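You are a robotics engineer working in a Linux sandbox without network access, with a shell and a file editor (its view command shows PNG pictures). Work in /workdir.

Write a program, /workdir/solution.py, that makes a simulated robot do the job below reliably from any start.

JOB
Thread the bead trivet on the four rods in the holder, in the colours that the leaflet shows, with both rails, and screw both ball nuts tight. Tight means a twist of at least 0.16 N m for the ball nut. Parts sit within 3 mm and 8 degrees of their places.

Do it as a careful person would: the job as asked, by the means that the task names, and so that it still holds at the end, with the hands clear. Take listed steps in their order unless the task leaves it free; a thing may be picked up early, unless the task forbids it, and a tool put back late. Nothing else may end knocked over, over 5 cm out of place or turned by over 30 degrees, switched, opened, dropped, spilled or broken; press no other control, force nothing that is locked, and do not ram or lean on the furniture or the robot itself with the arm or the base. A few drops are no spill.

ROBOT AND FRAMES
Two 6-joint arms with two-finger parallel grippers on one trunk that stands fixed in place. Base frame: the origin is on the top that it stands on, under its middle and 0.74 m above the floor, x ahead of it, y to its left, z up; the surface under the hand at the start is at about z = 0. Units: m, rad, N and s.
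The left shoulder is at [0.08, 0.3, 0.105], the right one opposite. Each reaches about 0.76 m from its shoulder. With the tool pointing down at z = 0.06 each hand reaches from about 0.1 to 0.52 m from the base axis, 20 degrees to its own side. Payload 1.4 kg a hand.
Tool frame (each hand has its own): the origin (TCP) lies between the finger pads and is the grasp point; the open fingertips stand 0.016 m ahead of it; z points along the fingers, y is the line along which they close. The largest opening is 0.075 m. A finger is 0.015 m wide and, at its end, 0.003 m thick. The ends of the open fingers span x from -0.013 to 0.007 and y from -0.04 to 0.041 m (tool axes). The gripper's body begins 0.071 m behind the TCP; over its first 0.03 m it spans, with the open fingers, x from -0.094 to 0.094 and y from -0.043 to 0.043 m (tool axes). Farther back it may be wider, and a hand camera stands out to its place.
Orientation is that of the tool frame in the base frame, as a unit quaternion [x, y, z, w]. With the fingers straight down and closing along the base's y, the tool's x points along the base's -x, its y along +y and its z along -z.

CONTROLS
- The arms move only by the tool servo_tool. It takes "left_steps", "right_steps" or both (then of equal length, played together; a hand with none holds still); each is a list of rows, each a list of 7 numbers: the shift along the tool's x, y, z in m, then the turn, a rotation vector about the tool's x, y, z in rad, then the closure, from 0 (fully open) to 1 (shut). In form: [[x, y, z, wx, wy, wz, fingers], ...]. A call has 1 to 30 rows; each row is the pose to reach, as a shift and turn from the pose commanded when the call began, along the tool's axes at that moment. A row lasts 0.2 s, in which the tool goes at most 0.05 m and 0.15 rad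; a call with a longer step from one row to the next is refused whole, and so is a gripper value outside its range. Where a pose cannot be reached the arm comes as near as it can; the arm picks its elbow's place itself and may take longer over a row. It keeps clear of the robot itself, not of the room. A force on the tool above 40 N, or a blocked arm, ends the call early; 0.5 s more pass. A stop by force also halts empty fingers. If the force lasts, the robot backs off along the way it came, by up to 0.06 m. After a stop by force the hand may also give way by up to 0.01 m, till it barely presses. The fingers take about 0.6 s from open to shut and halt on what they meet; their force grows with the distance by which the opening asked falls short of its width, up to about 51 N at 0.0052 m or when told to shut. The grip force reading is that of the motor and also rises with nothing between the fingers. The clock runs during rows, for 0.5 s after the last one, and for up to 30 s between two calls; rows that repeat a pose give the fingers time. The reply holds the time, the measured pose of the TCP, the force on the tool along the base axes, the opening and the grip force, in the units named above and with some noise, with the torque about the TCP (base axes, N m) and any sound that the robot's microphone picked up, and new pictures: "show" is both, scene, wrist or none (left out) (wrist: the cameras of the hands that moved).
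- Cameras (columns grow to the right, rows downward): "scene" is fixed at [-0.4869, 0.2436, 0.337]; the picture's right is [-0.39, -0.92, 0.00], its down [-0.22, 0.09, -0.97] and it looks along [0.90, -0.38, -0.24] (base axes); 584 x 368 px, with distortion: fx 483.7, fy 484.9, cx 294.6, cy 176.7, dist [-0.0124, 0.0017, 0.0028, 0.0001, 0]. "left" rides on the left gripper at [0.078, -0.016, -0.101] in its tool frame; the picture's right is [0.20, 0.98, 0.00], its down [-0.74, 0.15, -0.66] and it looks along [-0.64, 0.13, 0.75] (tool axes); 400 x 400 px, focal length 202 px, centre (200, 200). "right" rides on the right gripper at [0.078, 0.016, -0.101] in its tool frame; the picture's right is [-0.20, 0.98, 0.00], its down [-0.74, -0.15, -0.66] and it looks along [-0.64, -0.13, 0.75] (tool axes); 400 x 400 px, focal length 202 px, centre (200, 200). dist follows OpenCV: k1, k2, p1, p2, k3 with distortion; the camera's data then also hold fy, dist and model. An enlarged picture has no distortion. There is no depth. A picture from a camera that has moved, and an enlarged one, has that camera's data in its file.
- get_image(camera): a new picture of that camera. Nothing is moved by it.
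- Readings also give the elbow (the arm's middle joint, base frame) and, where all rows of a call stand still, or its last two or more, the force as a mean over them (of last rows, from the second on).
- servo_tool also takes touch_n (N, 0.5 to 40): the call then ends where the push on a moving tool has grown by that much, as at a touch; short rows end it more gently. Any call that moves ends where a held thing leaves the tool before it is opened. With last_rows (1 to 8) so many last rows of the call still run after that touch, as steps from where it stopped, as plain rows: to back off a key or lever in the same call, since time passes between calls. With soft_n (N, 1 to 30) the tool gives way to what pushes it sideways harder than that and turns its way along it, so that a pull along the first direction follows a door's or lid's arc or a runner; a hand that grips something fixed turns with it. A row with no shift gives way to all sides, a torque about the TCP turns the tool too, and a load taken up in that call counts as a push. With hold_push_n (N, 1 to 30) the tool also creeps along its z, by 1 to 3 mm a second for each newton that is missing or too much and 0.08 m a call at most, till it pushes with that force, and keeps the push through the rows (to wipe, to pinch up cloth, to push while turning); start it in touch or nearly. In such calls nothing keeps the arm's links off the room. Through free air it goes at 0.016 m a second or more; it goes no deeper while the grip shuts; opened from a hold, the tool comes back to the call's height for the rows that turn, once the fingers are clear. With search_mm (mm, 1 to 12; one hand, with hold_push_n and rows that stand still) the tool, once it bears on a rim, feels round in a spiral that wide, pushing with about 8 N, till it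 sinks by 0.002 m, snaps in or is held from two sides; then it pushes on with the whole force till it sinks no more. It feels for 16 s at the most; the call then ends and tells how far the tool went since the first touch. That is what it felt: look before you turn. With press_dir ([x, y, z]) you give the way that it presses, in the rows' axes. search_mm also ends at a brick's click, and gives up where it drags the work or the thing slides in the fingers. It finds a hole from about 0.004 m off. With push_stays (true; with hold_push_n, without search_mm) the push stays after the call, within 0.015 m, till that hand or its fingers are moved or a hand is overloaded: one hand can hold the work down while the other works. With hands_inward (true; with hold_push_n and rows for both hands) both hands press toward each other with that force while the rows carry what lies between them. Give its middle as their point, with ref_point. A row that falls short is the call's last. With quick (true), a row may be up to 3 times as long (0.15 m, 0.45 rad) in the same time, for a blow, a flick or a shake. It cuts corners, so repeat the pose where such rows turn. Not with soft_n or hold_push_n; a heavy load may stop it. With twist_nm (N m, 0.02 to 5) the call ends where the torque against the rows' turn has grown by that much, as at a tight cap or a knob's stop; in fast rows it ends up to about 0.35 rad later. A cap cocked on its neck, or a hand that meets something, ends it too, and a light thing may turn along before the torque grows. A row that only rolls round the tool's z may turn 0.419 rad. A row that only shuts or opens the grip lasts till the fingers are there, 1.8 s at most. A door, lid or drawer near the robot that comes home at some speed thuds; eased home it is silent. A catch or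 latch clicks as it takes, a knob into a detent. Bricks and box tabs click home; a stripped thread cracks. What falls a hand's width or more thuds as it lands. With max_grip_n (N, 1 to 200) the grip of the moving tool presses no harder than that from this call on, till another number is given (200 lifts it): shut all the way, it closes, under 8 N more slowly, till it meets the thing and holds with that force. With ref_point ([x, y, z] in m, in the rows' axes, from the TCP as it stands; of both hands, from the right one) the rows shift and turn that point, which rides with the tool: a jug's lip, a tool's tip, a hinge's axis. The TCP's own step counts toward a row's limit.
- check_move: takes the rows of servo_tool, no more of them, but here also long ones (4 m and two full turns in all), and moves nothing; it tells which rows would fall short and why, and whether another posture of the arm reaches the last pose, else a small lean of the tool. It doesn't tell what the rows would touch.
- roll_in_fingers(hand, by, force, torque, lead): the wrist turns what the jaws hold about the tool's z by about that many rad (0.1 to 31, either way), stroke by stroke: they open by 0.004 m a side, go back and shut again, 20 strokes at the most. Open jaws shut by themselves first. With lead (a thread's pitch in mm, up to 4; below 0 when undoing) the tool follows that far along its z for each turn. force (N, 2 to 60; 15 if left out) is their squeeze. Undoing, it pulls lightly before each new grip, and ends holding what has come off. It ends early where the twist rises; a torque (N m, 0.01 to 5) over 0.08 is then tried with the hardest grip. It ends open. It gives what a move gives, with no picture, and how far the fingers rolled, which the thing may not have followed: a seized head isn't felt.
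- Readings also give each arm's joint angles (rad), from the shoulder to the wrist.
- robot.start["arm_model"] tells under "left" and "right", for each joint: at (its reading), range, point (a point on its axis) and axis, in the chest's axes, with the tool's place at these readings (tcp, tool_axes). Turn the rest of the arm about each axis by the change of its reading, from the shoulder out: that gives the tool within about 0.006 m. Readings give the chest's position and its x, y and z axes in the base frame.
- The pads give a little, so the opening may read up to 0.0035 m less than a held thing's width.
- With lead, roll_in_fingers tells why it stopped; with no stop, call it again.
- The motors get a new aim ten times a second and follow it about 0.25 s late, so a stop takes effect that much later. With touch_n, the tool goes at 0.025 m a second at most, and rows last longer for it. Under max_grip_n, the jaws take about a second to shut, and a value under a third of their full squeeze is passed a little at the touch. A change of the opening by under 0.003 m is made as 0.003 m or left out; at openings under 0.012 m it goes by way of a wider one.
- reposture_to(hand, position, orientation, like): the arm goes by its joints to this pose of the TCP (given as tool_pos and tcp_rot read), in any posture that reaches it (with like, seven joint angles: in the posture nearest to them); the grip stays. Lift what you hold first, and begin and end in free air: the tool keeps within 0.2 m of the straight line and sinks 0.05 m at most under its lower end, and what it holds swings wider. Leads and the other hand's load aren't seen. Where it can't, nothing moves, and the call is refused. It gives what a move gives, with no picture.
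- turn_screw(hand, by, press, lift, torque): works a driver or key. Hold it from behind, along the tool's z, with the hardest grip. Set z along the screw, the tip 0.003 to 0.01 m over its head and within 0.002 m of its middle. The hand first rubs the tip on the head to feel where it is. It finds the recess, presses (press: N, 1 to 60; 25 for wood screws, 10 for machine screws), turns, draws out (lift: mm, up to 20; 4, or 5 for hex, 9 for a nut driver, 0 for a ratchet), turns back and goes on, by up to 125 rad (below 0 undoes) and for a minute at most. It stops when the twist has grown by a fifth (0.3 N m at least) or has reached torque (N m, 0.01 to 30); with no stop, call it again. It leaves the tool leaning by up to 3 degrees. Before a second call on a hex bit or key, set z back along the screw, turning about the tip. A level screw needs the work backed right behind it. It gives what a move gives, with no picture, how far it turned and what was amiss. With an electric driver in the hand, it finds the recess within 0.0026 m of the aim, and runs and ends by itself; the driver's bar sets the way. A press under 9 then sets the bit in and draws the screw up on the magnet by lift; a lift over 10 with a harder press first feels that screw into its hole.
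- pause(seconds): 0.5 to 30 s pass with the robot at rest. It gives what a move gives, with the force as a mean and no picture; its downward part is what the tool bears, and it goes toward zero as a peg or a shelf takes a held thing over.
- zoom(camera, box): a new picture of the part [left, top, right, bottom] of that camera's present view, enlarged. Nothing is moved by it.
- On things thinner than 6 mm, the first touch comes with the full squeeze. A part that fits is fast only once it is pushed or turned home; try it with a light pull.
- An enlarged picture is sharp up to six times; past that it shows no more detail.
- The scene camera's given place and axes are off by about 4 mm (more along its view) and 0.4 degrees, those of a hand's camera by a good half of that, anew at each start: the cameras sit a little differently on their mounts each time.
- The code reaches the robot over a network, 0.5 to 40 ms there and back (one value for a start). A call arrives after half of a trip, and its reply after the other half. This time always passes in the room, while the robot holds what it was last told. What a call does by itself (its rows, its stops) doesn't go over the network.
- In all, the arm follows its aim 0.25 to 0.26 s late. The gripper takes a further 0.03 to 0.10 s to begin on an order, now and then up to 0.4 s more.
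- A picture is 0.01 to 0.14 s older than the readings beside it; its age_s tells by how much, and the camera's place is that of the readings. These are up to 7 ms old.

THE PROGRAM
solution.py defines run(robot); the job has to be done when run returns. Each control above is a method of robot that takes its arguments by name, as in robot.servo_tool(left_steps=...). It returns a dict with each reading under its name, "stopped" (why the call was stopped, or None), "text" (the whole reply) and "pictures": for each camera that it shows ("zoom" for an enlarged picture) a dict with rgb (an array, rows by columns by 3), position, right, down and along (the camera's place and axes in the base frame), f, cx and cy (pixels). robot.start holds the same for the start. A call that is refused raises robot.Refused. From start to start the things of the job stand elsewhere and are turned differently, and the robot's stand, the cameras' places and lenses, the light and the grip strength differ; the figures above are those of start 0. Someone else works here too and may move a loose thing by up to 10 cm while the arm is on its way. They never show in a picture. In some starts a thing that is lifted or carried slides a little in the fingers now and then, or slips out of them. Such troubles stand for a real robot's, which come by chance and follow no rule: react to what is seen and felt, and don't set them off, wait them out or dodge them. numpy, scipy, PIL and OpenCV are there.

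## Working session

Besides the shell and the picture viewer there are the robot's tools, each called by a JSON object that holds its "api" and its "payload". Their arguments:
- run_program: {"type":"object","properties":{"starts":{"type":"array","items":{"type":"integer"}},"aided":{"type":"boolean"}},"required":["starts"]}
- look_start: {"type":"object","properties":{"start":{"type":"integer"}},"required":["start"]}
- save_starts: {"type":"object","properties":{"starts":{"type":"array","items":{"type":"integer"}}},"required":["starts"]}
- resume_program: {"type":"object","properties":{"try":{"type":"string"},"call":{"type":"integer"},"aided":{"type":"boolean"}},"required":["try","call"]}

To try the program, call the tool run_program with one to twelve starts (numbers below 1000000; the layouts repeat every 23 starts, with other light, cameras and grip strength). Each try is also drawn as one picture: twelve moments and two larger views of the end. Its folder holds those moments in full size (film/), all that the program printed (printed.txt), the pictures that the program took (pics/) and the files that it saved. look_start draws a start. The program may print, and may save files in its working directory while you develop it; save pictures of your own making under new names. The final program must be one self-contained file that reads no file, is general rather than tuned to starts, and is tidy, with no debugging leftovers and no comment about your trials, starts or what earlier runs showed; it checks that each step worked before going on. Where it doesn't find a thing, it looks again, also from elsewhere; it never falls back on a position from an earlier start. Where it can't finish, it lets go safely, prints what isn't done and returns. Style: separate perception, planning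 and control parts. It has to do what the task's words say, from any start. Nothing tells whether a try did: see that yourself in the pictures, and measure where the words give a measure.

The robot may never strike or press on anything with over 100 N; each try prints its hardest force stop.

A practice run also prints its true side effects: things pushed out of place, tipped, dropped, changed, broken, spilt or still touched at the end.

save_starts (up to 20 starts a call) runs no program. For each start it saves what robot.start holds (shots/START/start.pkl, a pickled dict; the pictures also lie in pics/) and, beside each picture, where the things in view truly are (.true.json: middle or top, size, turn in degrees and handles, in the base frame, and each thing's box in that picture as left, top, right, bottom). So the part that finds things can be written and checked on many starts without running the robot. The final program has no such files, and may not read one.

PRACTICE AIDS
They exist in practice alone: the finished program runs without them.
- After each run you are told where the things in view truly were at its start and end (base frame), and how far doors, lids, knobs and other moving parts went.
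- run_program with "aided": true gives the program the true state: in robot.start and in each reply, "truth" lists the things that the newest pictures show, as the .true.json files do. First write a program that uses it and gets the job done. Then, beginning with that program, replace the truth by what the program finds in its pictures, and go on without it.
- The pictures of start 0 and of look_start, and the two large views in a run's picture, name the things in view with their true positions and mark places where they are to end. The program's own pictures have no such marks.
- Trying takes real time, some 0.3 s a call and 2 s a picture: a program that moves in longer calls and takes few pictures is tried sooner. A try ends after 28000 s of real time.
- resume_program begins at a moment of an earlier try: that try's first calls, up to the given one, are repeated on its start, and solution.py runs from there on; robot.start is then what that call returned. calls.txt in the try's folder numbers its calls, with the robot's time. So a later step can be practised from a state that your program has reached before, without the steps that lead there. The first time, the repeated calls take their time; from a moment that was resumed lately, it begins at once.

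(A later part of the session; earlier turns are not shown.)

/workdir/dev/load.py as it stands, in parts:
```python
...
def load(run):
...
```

```bash
cd /workdir && cat build.sh dev/lib.py dev/load.py dev/rec.py tmp/v.py mont.py; ls tmp runs/011_start0 runs/011_start0/film | head -120
```

```text
#!/bin/bash
# build.sh [experiment.py] : concatenates the sources (plus recorder and an experiment) into solution.py
cd /workdir
if [ -n "$1" ]; then cat src/*.py dev/rec.py "$@" > solution.py; else cat src/*.py > solution.py; fi
python3 -m py_compile solution.py
import glob,sys,json,time,pickle
sys.path.insert(0,'/workdir/dev')
from load import *
from mont import mont
for _f in sorted(glob.glob('/workdir/src/*.py')): exec(compile(open(_f).read(),_f,'exec'))
np.set_printoptions(precision=4,suppress=True,linewidth=170)
SURVEYS=sorted(glob.glob('/workdir/runs/009_*')+glob.glob('/workdir/runs/010_*'),key=lambda s:int(s.split('start')[1]))
def truth(start,name='trivet bead'):
    B=set()
    for f in glob.glob(f'/workdir/shots/{start%23}/pics/*.true.json'):
        for t in json.load(open(f))['things']:
            if name in t['name']: B.add(tuple(t['centre'])+(t['yaw'],))
    return np.array(sorted(B)).reshape(-1,4)
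def cals(s):
    out={}
    for side in ['left','right']:
        T=frame(Rotation.from_quat(s[side+'_tcp_rot']).as_matrix(),s[side+'_tool_pos'])
        out[side]=Calibration(Chain(s['arm_model'][side],np.array(s['chest position'])),inverse(T)@camera_pose(s['pictures'][side]))
    return out
def survey(run):
    s,calls=load(run); C=cals(s); V={'left':[],'right':[]}
    for n,kw,r in calls:
        if n in('get_image','zoom'):
            V[kw['camera']].append(View(list(r['pictures'].values())[0],C[kw['camera']],0.075))
    return C,V
def bgr(v,k=1): return cv2.resize((v.rgb[:,:,::-1]*255).astype(np.uint8),None,fx=k,fy=k,interpolation=cv2.INTER_CUBIC)
def drawball(im,b,k=1,col=(0,0,255),txt=None):
    uv=b.view.pixels(cone(b.ray,[b.angle],32)[0])[:,0]*k-.5
    cv2.polylines(im,[(uv*16).astype(np.int32)],True,col,1,cv2.LINE_AA,4)
    if txt: cv2.putText(im,txt,tuple(uv.max(0).astype(int)),0,0.35,(255,0,0),1)
def calibrated(run):
    C,V=survey(run); cal=pickle.load(open(run+'/cal.pkl','rb'))
    for side,c in C.items():
        c.values=cal[side]
        for v in V[side]: v.pose=c.camera(v.joints)
    return C,V
def drawedges(im,v,pose,edges,k=1,col=(0,0,255)):
    e=edges(carry(inverse(pose),v.pose[:3,3]))
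    for u in v.project(carry(pose,e[:,:3]))*k-.5:
        if abs(u).max()<5000: cv2.circle(im,tuple((u*16).round().astype(int)),12,col,-1,cv2.LINE_AA,4)
def build_scene(run):
    import os
    C,V=calibrated(run); views=V['left']+V['right']
    if os.path.exists(run+'/scene.pkl'):
        H,L,P=pickle.load(open(run+'/scene.pkl','rb')); return C,V,Scene(H,L,[Part(*p) for p in P])
    L=find_standing(LEAFLET_PATTERN,views)[0][1]; H=find_standing(HOLDER_PATTERN,views)[0][1]
    for v in views: v.hide(carry(L,leaflet_corners()))
    P=[('rail',T) for s,T in find_standing(RAIL_PATTERN,views)[:2]]
    G=group([b for v in views for b in find_balls(v) if abs(b.excess)<.15],.03)
    for k in COLOURS+('nut',):
        for g in sorted([g for g in G if g[0].kind==k],key=lambda g:-sum(b.support/b.distance**2 for b in g))[:2 if k=='nut' else 4]:
            P.append((k,frame(None,g[0].place-middle_of(k))))
    pickle.dump((H,L,P),open(run+'/scene.pkl','wb')); return C,V,Scene(H,L,[Part(*p) for p in P])
def tilt_of(g): return int(round(np.degrees(np.arctan2(inverse(g.hold)[0,2],-inverse(g.hold)[2,2]))))
class Run:
    """Views of a recorded run, with the survey's calibration."""
    def __init__(s,run):
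        import os
        s.start,s.calls=load(run); s.C=cals(s.start); s.V={}; w={'left':.075,'right':.075}; s.w={}
        for i,(n,kw,r) in enumerate(s.calls):
            if not isinstance(r,dict): continue
            for k in w: w[k]=r.get(k+'_width',w[k])
            if n in('get_image','zoom') and kw['camera']!='scene': s.w[i]=w[kw['camera']]
        if os.path.exists(run+'/cal.pkl'):
            for k,v in pickle.load(open(run+'/cal.pkl','rb')).items(): s.C[k].values=v
        else:
            calibrate(list(s.C.values()),[b for i in sorted(s.w)[:20] for b in find_balls(s.view(i))]); pickle.dump({k:c.values for k,c in s.C.items()},open(run+'/cal.pkl','wb'))
    def view(s,i):
        n,kw,r=s.calls[i]; return View(list(r['pictures'].values())[0],s.C[kw['camera']],s.w[i])
import pickle,cv2,glob,numpy as np
def load(run):
    f=open(run+'/rec.pkl','rb'); start=pickle.load(f); calls=[]
    while True:
        try: c=pickle.load(f)
        except Exception: break
        if isinstance(c[2],dict):
            for p in c[2]['pictures'].values(): p['rgb']=cv2.imdecode(p['rgb'],1)
        calls.append(c)
    return start,calls
class Diverged(Exception): pass
class Replay:
    class Refused(Exception): pass
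    def __init__(s,run,strict=True): s.start,s.calls=load(run); s.n=0; s.strict=strict
    def __getattr__(s,name):
        def call(**kw):
            if s.n>=len(s.calls): raise Diverged('end')
            c=s.calls[s.n]
            if c[0]!=name: raise Diverged(f'{s.n}: {name} vs {c[0]}')
            s.n+=1
            if isinstance(c[2],str): raise s.Refused(c[2])
            return c[2]
        return call


# ---------------------------------------------------------------- dev only
import pickle as _pickle, time as _time, traceback as _tb
np.set_printoptions(precision=4, suppress=True, linewidth=170)
class Recorder:
    def __init__(self, robot):
        self._r = robot; self.start = robot.start; self.Refused = robot.Refused; self.n = 0
        self._f = open('rec.pkl', 'wb'); _pickle.dump(robot.start, self._f); self._f.flush()
    def __getattr__(self, name):
        def call(**kw):
            try:
                r = getattr(self._r, name)(**kw)
            except self.Refused as e:
                _pickle.dump((name, kw, str(e)), self._f); self._f.flush(); raise
            self.n += 1; self.last = r
            s = dict(r); s['pictures'] = {k: dict(p, rgb=cv2.imencode('.png', p['rgb'])[1]) for k, p in r.get('pictures', {}).items()}
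            _pickle.dump((name, kw, s), self._f); self._f.flush()
            return r
        return call
import sys; sys.path.insert(0,'dev')
from load import *
from mont import mont
s,calls=load(sys.argv[1]); a,b=int(sys.argv[2]),int(sys.argv[3]); only=sys.argv[5] if len(sys.argv)>5 else ''
ims=[]
for i,c in enumerate(calls):
    if a<=i<b and isinstance(c[2],dict) and only in c[0]:
        for k,p in c[2]['pictures'].items():
            im=p['rgb'][:,:,::-1].copy(); cv2.putText(im,str(i),(5,25),0,.9,(0,0,255),2); ims.append(im)
n=int(sys.argv[4]); print(len(ims)); mont(ims,n,min(1,4/n))
import sys,cv2,numpy as np
def mont(files,cols,scale=1.0,out='tmp/a.png'):
    ims=[cv2.imread(f) if isinstance(f,str) else f for f in files]
    ims=[cv2.resize(i,None,fx=scale,fy=scale,interpolation=cv2.INTER_CUBIC if scale>1 else cv2.INTER_AREA) for i in ims]
    H=max(i.shape[0] for i in ims); W=max(i.shape[1] for i in ims)
    rows=(len(ims)+cols-1)//cols; o=np.zeros((rows*H,cols*W,3),np.uint8)
    for k,i in enumerate(ims): o[k//cols*H:k//cols*H+i.shape[0],k%cols*W:k%cols*W+i.shape[1]]=i
    cv2.imwrite(out,o)
if __name__=='__main__': mont(sys.argv[3:],int(sys.argv[1]),float(sys.argv[2]))
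runs/011_start0:
cal.pkl
calls.txt
film
film.png
pics
printed.txt
rec.pkl
solution.py

runs/011_start0/film:
00_0s.png
01_16s.png
02_39s.png
03_71s.png
04_88s.png
05_104s.png
06_138s.png
07_165s.png
08_196s.png
09_235s.png
10_292s.png
11_326s.png

tmp:
a.png
b.png
balls.pkl
cal14.py
err.py
err2.py
geo.py
geo2.py
j.py
k.py
m0.png
m1.png
obs.pkl
obs14.pkl
t.py
t2.py
t3.py
t4.py
t5.py
top.py
v.py
```

View /workdir/start0/pics/000_scene.png

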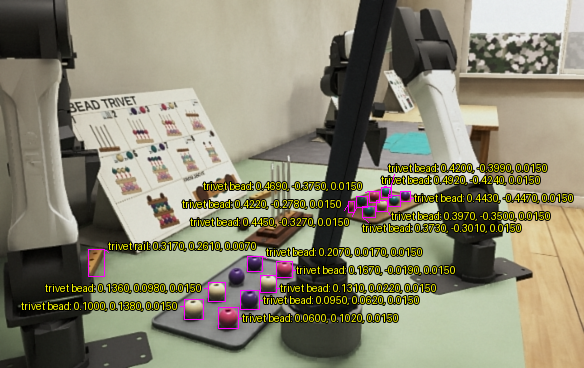

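```bash
cd /workdir && export PYTHONPATH=$PYTHONPATH:/workdir && cat runs/011_start0/printed.txt | cut -c1-200 | head -120; python3 tmp/v.py runs/011_start0 38 92 4
```

```text
0.001590888608472668
[ 0.3589 -0.1025  0.    ] 50.35724711418152
===== right pink [ 0.1532 -0.0214  0.004 ] 0.0 0.20851565110515424
standoff lag [13. 17.  8. -9. -8. -8.] tcp [154.3 -44.5  63.1] f [ 1.  -0.3  0.7] w 0.0469
map [ 0.1532 -0.0214  0.015 ] plane [ 0.1516 -0.0207  0.015 ] size [ 0.1509 -0.0276  0.0211] 1.0
near lag [  8.  15.   8. -12.   8.   9.] tcp [151.  -42.   43.6] f [ 0.2 -0.5  0.9] w 0.0469
plane [ 0.1523 -0.0195  0.015 ] size [ 0.151  -0.0285  0.0217] 1.0
at lag [ 10.  12.  14. -14.   1.   5.] tcp [151.9 -35.8  27.9] f [ 0.4 -0.5  0.7] w 0.0469
[151.  -33.8  30.4] True
settled lag [  3.  -2.   1. -13.  -2.   0.] tcp [150.6 -33.5  30. ] f [-0.5 -0.2  0.3] w 0.0469
before [-1.6118 -0.6891  9.3566] 0.9878223671148517
shut lag [ 1. -2.  2. -3.  1. -0.] tcp [150.8 -33.6  30. ] f [-0.4 -0.6  0.2] w 0.0241
lifted lag [  1. -16. -16.  10.  -3.  -4.] tcp [151.9 -48.2  74.8] f [-0.6  0.2 -0.6] w 0.0238
held [-1.6807 -0.1491  9.3458] 0.5846542290431218
hover lag [ -5.  14. -20.  14. -10. -12.] tcp [ 384.7 -133.9  181.1] f [-1.6 -1.4 -1.7] w 0.0238
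pinch [-1.9066 -0.2957  9.7719] sup 0.58 0.77 tip [ 387.2294 -132.4181  147.784 ] tilt [ 0.5628 -0.286 ] err [-1.2452 -1.8457 -1.7483]
False [ 0.0198  0.6835 -0.982 ]
pinch [-2.3    -0.3666 10.1866] sup 0.53 0.78 tip [ 387.1749 -132.2929  147.7356] tilt [ 0.614  -0.2609] err [-0.641   0.2088 -7.6736]
False [-0.1842  0.89    1.6813]
pinch [-1.4102 -0.1044  9.0573] sup 0.37 0.73 tip [ 387.2368 -133.029   148.0513] tilt [ 0.6374 -0.1518] err [1.1061 1.1291 0.9265]
False [0.5711 0.5958 0.0801]
pinch [-1.2881 -0.0376  9.0068] sup 0.38 0.72 tip [ 387.0558 -132.6441  148.5925] tilt [ 0.5604 -0.1394] err [0.5516 0.9979 0.8283]
True [-0.0627 -0.2063  0.5866]
pinch [ 3.1075 -0.2851  3.6258] sup 0.54 0.69 tip [ 386.6071 -132.1185  148.4338] tilt [ 0.6091 -0.16  ] err [ 3.42    4.8512 -3.0548]
False [-0.7132 -0.1588 -0.8647]
captured lag [ 1.  8. -2.  1.  1. -0.] tcp [ 390.4 -129.3  152.2] f [-0.2 -0.7 -0.3] w 0.0238
[ 2.6865  1.3694 -0.6546]
sunk lag [  0. -22.  13. -10.   1.  -2.] tcp [ 386.9 -131.1  144.3] f [1.6 0.5 1.1] w 0.0238
[-0.6782 -0.3158 -8.6248]
ow a turn about the tool's z of: [2.269, -1.745]
chest position: [0.0, -0.0001, 0.105]
chest axes: [[1.0, 0.0, 0.0], [0.0, 1.0, 0.0], [0.0, 0.0, 1.0]]
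===== right purple [0.1942 0.0169 0.004 ] 0.0 0.3459648677921887
standoff lag [  6.  17.   9.  -8. -12. -13.] tcp [194.3  -6.5  64.1] f [-0.9 -0.4  0.6] w 0.0469
map [0.1942 0.0169 0.015 ] plane [ 0.1528 -0.031   0.015 ] size [ 0.1537 -0.034   0.0193] 0.9931348709764619
near lag [ 11. -15.  15. -18.  13.  17.] tcp [155.2 -48.7  44.9] f [0.6 1.9 0. ] w 0.0469
plane [ 0.1561 -0.0262  0.015 ] size [ 0.1549 -0.035   0.0217] 0.8199090126760565
at lag [  6.  18.   5. -14.   6.  13.] tcp [154.8 -46.2  27.2] f [ 0.4 -1.1  3.8] w 0.0469
[154.9 -40.3  30.4] True
settled lag [-4.  1.  1. 12.  0.  1.] tcp [154.2 -41.5  31.2] f [-0.3  0.6  0.4] w 0.0469
before [-1.7045 -0.7075 11.0511] 0.7150211370590909
shut lag [ 1. -0.  0. -0.  0.  1.] tcp [154.4 -41.5  31.2] f [-0.2 -0.3 -0.3] w 0.0241
lifted lag [ -4. -12. -17.   9.  -9. -13.] tcp [154.2 -55.   74.7] f [-0.4 -0.2 -1.1] w 0.0238
held [-0.991  -0.0293 10.1679] 0.6188573582410523
hover lag [ -1.  21. -21.  -8.  12.  14.] tcp [ 361.9 -110.8  173.9] f [-2.1  0.  -1.1] w 0.0238
pinch [-1.6768 -0.2781 11.0721] sup 0.58 0.75 tip [ 365.1066 -107.9332  138.5786] tilt [ 0.9258 -1.3844] err [-1.7079  3.1026 -2.3223]
False [-0.7774 -0.0361  0.3283]
pinch [-1.716  -0.2725 11.1232] sup 0.58 0.76 tip [ 363.9065 -106.8573  139.2955] tilt [ 0.9405 -1.4526] err [-1.7695  1.1502 -6.1947]
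False [0.2491 0.8003 1.2008]
pinch [-3.2557 -0.592  12.832 ] sup 0.53 0.73 tip [ 363.4855 -106.6819  139.4227] tilt [ 0.8833 -1.4592] err [-2.1513  1.5893  2.6279]
True [-0.2155 -0.362   0.8453]
pinch [-1.6462 -0.3095 11.0349] sup 0.58 0.74 tip [ 363.6234 -106.8184  140.1751] tilt [ 0.8782 -1.5736] err [ 1.8827 -0.8532  0.4129]
False [-0.6283 -0.641   1.0119]
pinch [-2.7862 -0.4997 12.2782] sup 0.54 0.76 tip [ 364.1647 -107.9863  139.0713] tilt [ 0.9319 -1.5207] err [-1.303  -1.6395  0.7628]
False [1.5734 0.1025 1.3613]
captured lag [ 3. 16. -6.  5.  2.  1.] tcp [ 358.4 -106.8  154. ] f [-1.2 -1.2 -0.4] w 0.0238
[0.5806 0.0103 4.0838]
sunk lag [ -1. -22.  12. -10.  -4.   1.] tcp [ 355.3 -108.9  142.7] f [1.8 1.1 0.5] w 0.0238
[-2.3396 -1.95   -7.0722]
ow a turn about the tool's z of: [1.222, -2.967]
chest position: [0.0, -0.0001, 0.105]
chest axes: [[1.0, 0.0, 0.0], [0.0, 1.0, 0.0], [0.0, 0.0, 1.0]]
===== left purple [0.1583 0.0588 0.004 ] 0.0625 0.30005147295238666
standoff lag [ 1. -4. 14. -6.  7.  4.] tcp [144.9  80.5  58.3] f [ 0.7 -0.3  1.2] w 0.0469
map [0.1583 0.0588 0.015 ] plane [0.1625 0.0544 0.015 ] size [0.1574 0.0611 0.0209] 0.9708936905765182
near lag [ -3.   3.  19. -11. -11. -12.] tcp [151.   73.2  42.3] f [-0.1  0.1  1.4] w 0.0469
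plane [0.1641 0.0538 0.015 ] size [0.1581 0.0616 0.0212] 0.8610482948050816
at lag [ -2.  19.  22. -40.  -5.  -7.] tcp [153.4  71.4  29.2] f [-0.6  1.5  4.8] w 0.0469
[155.1  66.8  29.4] True
settled lag [  5.  14.   5. -44.  13.  14.] tcp [155.1  66.4  29.3] f [-0.5  2.4  3.9] w 0.0469
before [-5.6704 -0.1485 11.4928] 0.6789030270219943
shut lag [-1.  0. -0.  7.  5.  1.] tcp [154.6  64.8  29.7] f [0.5 0.5 0.4] w 0.0238
lifted lag [ 11. -16. -16.  15.  15.  12.] tcp [146.7  82.7  71.3] f [ 0.9  0.5 -1.3] w 0.0234
held [-4.5714  1.3078  8.9091] 0.5155943433997066
hover lag [ -6.  27. -28.  21. -11.   7.] tcp [344.9 -87.9 175.2] f [-2.7  2.3 -2. ] w 0.0234
pinch [-4.967   1.3423  9.4071] sup 0.62 0.50 tip [344.9309 -77.4412 149.8081] tilt [0.6177 1.1419] err [-5.5164 16.5571  4.2297]
False [ 1.169  -1.7081  0.0124]
pinch [-4.7927  1.2605  9.218 ] sup 0.59 0.52 tip [343.9103 -75.4885 152.226 ] tilt [0.5445 1.1673] err [-0.0427  0.1185 -4.5664]
False [-0.5506  2.5935  0.1985]
pinch [-4.9557  1.3132  9.3587] sup 0.59 0.46 tip [343.7734 -76.312  152.8212] tilt [0.495  1.3019] err [-0.7632  2.0567  0.7198]
False [-1.1792  1.1449  0.22  ]
pinch [-4.816   1.2753  9.221 ] sup 0.58 0.47 tip [344.4764 -75.7164 152.1857] tilt [0.5251 1.2526] err [-0.3896  1.5055 -0.5787]
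False [ 0.515  -0.4261 -3.165 ]
pinch [-4.874   1.2736  9.322 ] sup 0.58 0.53 tip [346.6725 -77.9145 149.4817] tilt [0.6509 1.1642] err [ 2.6045 -2.4516 -6.0302]
False [ 0.0167 -0.0606  0.5459]
captured lag [-0. 30. -6.  8.  0. -1.] tcp [341.8 -73.5 162.4] f [-1.6  0.2  1.2] w 0.0234
[ 0.9286 -1.4623  6.2651]
sunk lag [ -2. -15.  10.   4.  -2.  -2.] tcp [341.5 -73.9 147.1] f [ 3.  -2.1  2.1] w 0.0234
[ 0.6893 -2.0582 -8.7863]
out the tool's z of: [2.094, -2.094]
chest position: [0.0, -0.0001, 0.105]
chest axes: [[1.0, 0.0, 0.0], [0.0, 1.0, 0.0], [0.0, 0.0, 1.0]]
heard: thud
===== right pink [ 0.4103 -0.2864  0.004 ] 0.0 0.16715823379014616
standoff lag [ 6. 15.  8. -6. 15. 13.] tcp [ 387.9 -280.4   63. ] f [-0.2  0.1  0.8] w 0.0465
map [ 0.4103 -0.2864  0.015 ] plane [ 0.4055 -0.2799  0.015 ] size [ 0.4048 -0.2795  0.0158] 0.8808518021421303
near lag [ 6. 16.  7. -7. 13. 13.] tcp [ 390.  -277.    38.3] f [ 0.3 -0.7  1.3] w 0.0465
plane [ 0.4057 -0.2802  0.015 ] size [ 0.4047 -0.2797  0.0158] 0.8740897827515278
at lag [ -2.  16.  13. -24.   3.  -2.] tcp [ 393.4 -278.3   22.5] f [-0.9 -0.4  4.4] w 0.0465
[ 399.7 -277.9   24.5] True
settled lag [ 1. -3.  2. 15.  1. -1.] tcp [ 399.4 -277.6   24.2] f [ 0.8 -0.3  0.1] w 0.0465
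before [-4.2714 -1.4194  9.7342] 0.7792747821608234
shut lag [ 0.  1. -2.  2. -1. -2.] tcp [ 399.5 -277.7   24.2] f [ 0.2 -0.4  0.6] w 0.0244
lifted lag [  6. -14. -25.  18.  11.  12.] tcp [ 385.  -274.    67.6] f [-0.2 -0.2 -1.1] w 0.0238
held [-5.9772 -0.568  10.5731] 0.5922501629117316
hover lag [  7.  10. -10.   6.  -5.  -9.] tcp [327.  -77.8 182.7] f [-1.1 -1.6 -1.9] w 0.0238
pinch [-4.3605 -0.2559  8.8887] sup 0.62 0.82 tip [326.1216 -72.4105 149.4584] tilt [ 0.9522 -0.8418] err [-6.6075  1.4678 -3.1833]
False [-0.5243  0.7551  0.3817]
pinch [-4.4986 -0.2803  9.0418] sup 0.61 0.84 tip [327.038  -73.8217 149.8749] tilt [ 0.9675 -0.9207] err [ 0.0584 -0.8279 -6.1962]
False [-0.3911 -0.6857  0.236 ]
pinch [-4.1291 -0.2464  8.6351] sup 0.62 0.77 tip [326.9617 -74.644  150.2678] tilt [ 0.9661 -0.9279] err [-0.1271 -1.0994  0.1144]
False [ 0.1881 -0.3832  0.2644]
pinch [-4.1288 -0.2526  8.6351] sup 0.62 0.77 tip [326.75   -74.7239 150.0692] tilt [ 0.9121 -0.9002] err [ 0.5264 -0.3082  0.424 ]
True [ 0.33   -0.1151  0.5245]
pinch [-4.3621 -0.2781  8.8895] sup 0.62 0.78 tip [326.9259 -74.9044 149.9161] tilt [ 0.9055 -0.8944] err [ 0.2218 -0.3984  0.5355]
captured lag [-1. 17. -5.  3. -0. -1.] tcp [322.  -77.1 162.1] f [-0.6 -0.3  0.3] w 0.0238
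[1.0049 1.5717 5.1948]
sunk lag [ -1. -15.   5.  -6.  -5.  -3.] tcp [319.5 -80.  150. ] f [0.6 1.9 1.1] w 0.0238
[-1.3543 -1.2705 -6.6913]
low a turn about the tool's z of: [1.92, -2.269]
20
```

View /workdir/tmp/a.png

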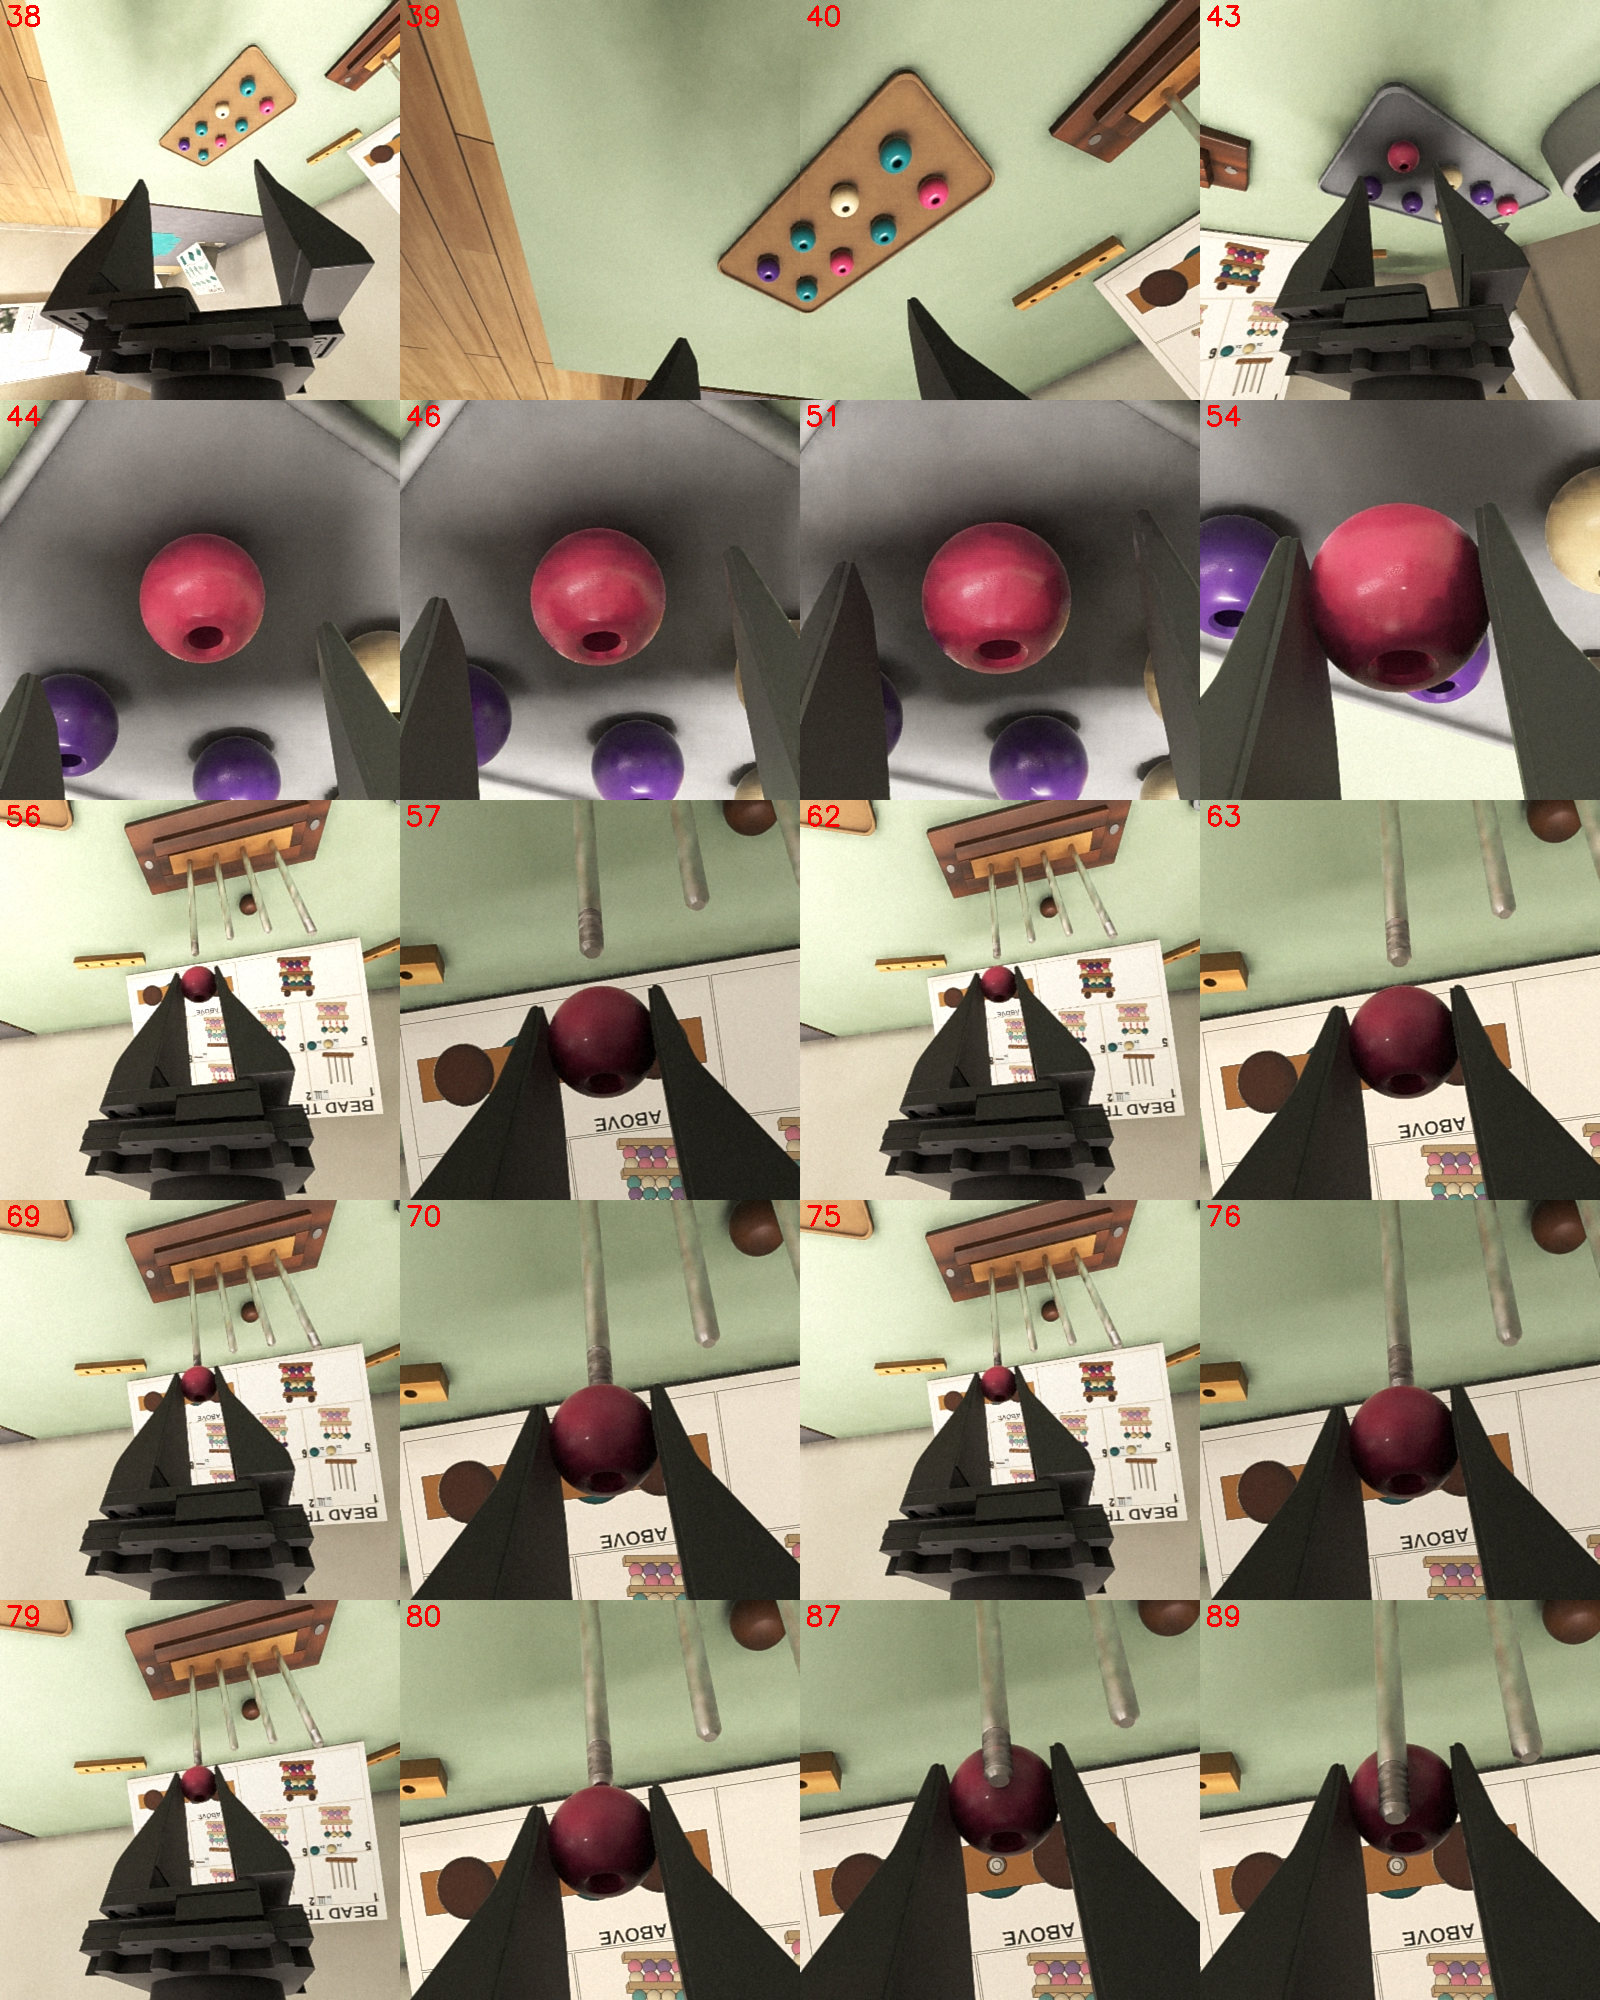

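```bash
cd /workdir && python3 -c "
import json
d=json.load(open('shots/0/pics/000_right.true.json'));print({k:v for k,v in d.items() if k!='things'});print(d['things'][:2])
import glob
names=set()
for f in glob.glob('shots/*/pics/*.true.json'):
    for t in json.load(open(f))['things']: names.add((t['name'],tuple(t.get('size',()))))
print(names)
"; cat shots/0/pics/000_right.json; tail -5 runs/011_start0/calls.txt; export PYTHONPATH=$PYTHONPATH:/workdir; python3 tmp/v.py runs/011_start0 120 300 6 zoom
```

```text
{'time_s': 0.0}
[{'name': 'trivet bead', 'centre': [0.469, -0.375, 0.015], 'size': [0.025, 0.025, 0.022], 'yaw': -65.0, 'tilt': 0, 'foot_top_z': [0.004, 0.026], 'box': [147, 187, 157, 206]}, {'name': 'trivet bead', 'centre': [0.095, 0.062, 0.015], 'size': [0.025, 0.025, 0.022], 'yaw': -48.0, 'tilt': 0, 'foot_top_z': [0.004, 0.026]}]
{('trivet rail', (0.118, 0.018, 0.014)), ('ball nut', (0.026, 0.026, 0.023)), ('trivet bead', (0.025, 0.025, 0.022))}
{"position": [0.3219, -0.2785, 0.2237], "right": [0.2095, 0.9778, 0.0073], "down": [0.7515, -0.1658, 0.6385], "along": [0.6255, -0.1283, -0.7695], "f": 202.3, "cx": 200.0, "cy": 200.0, "age_s": 0.025}292 320.1 s zoom
293 321.3 s servo_tool
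294 322.8 s servo_tool
295 322.8 s get_image
296 325.6 s servo_tool
38
```

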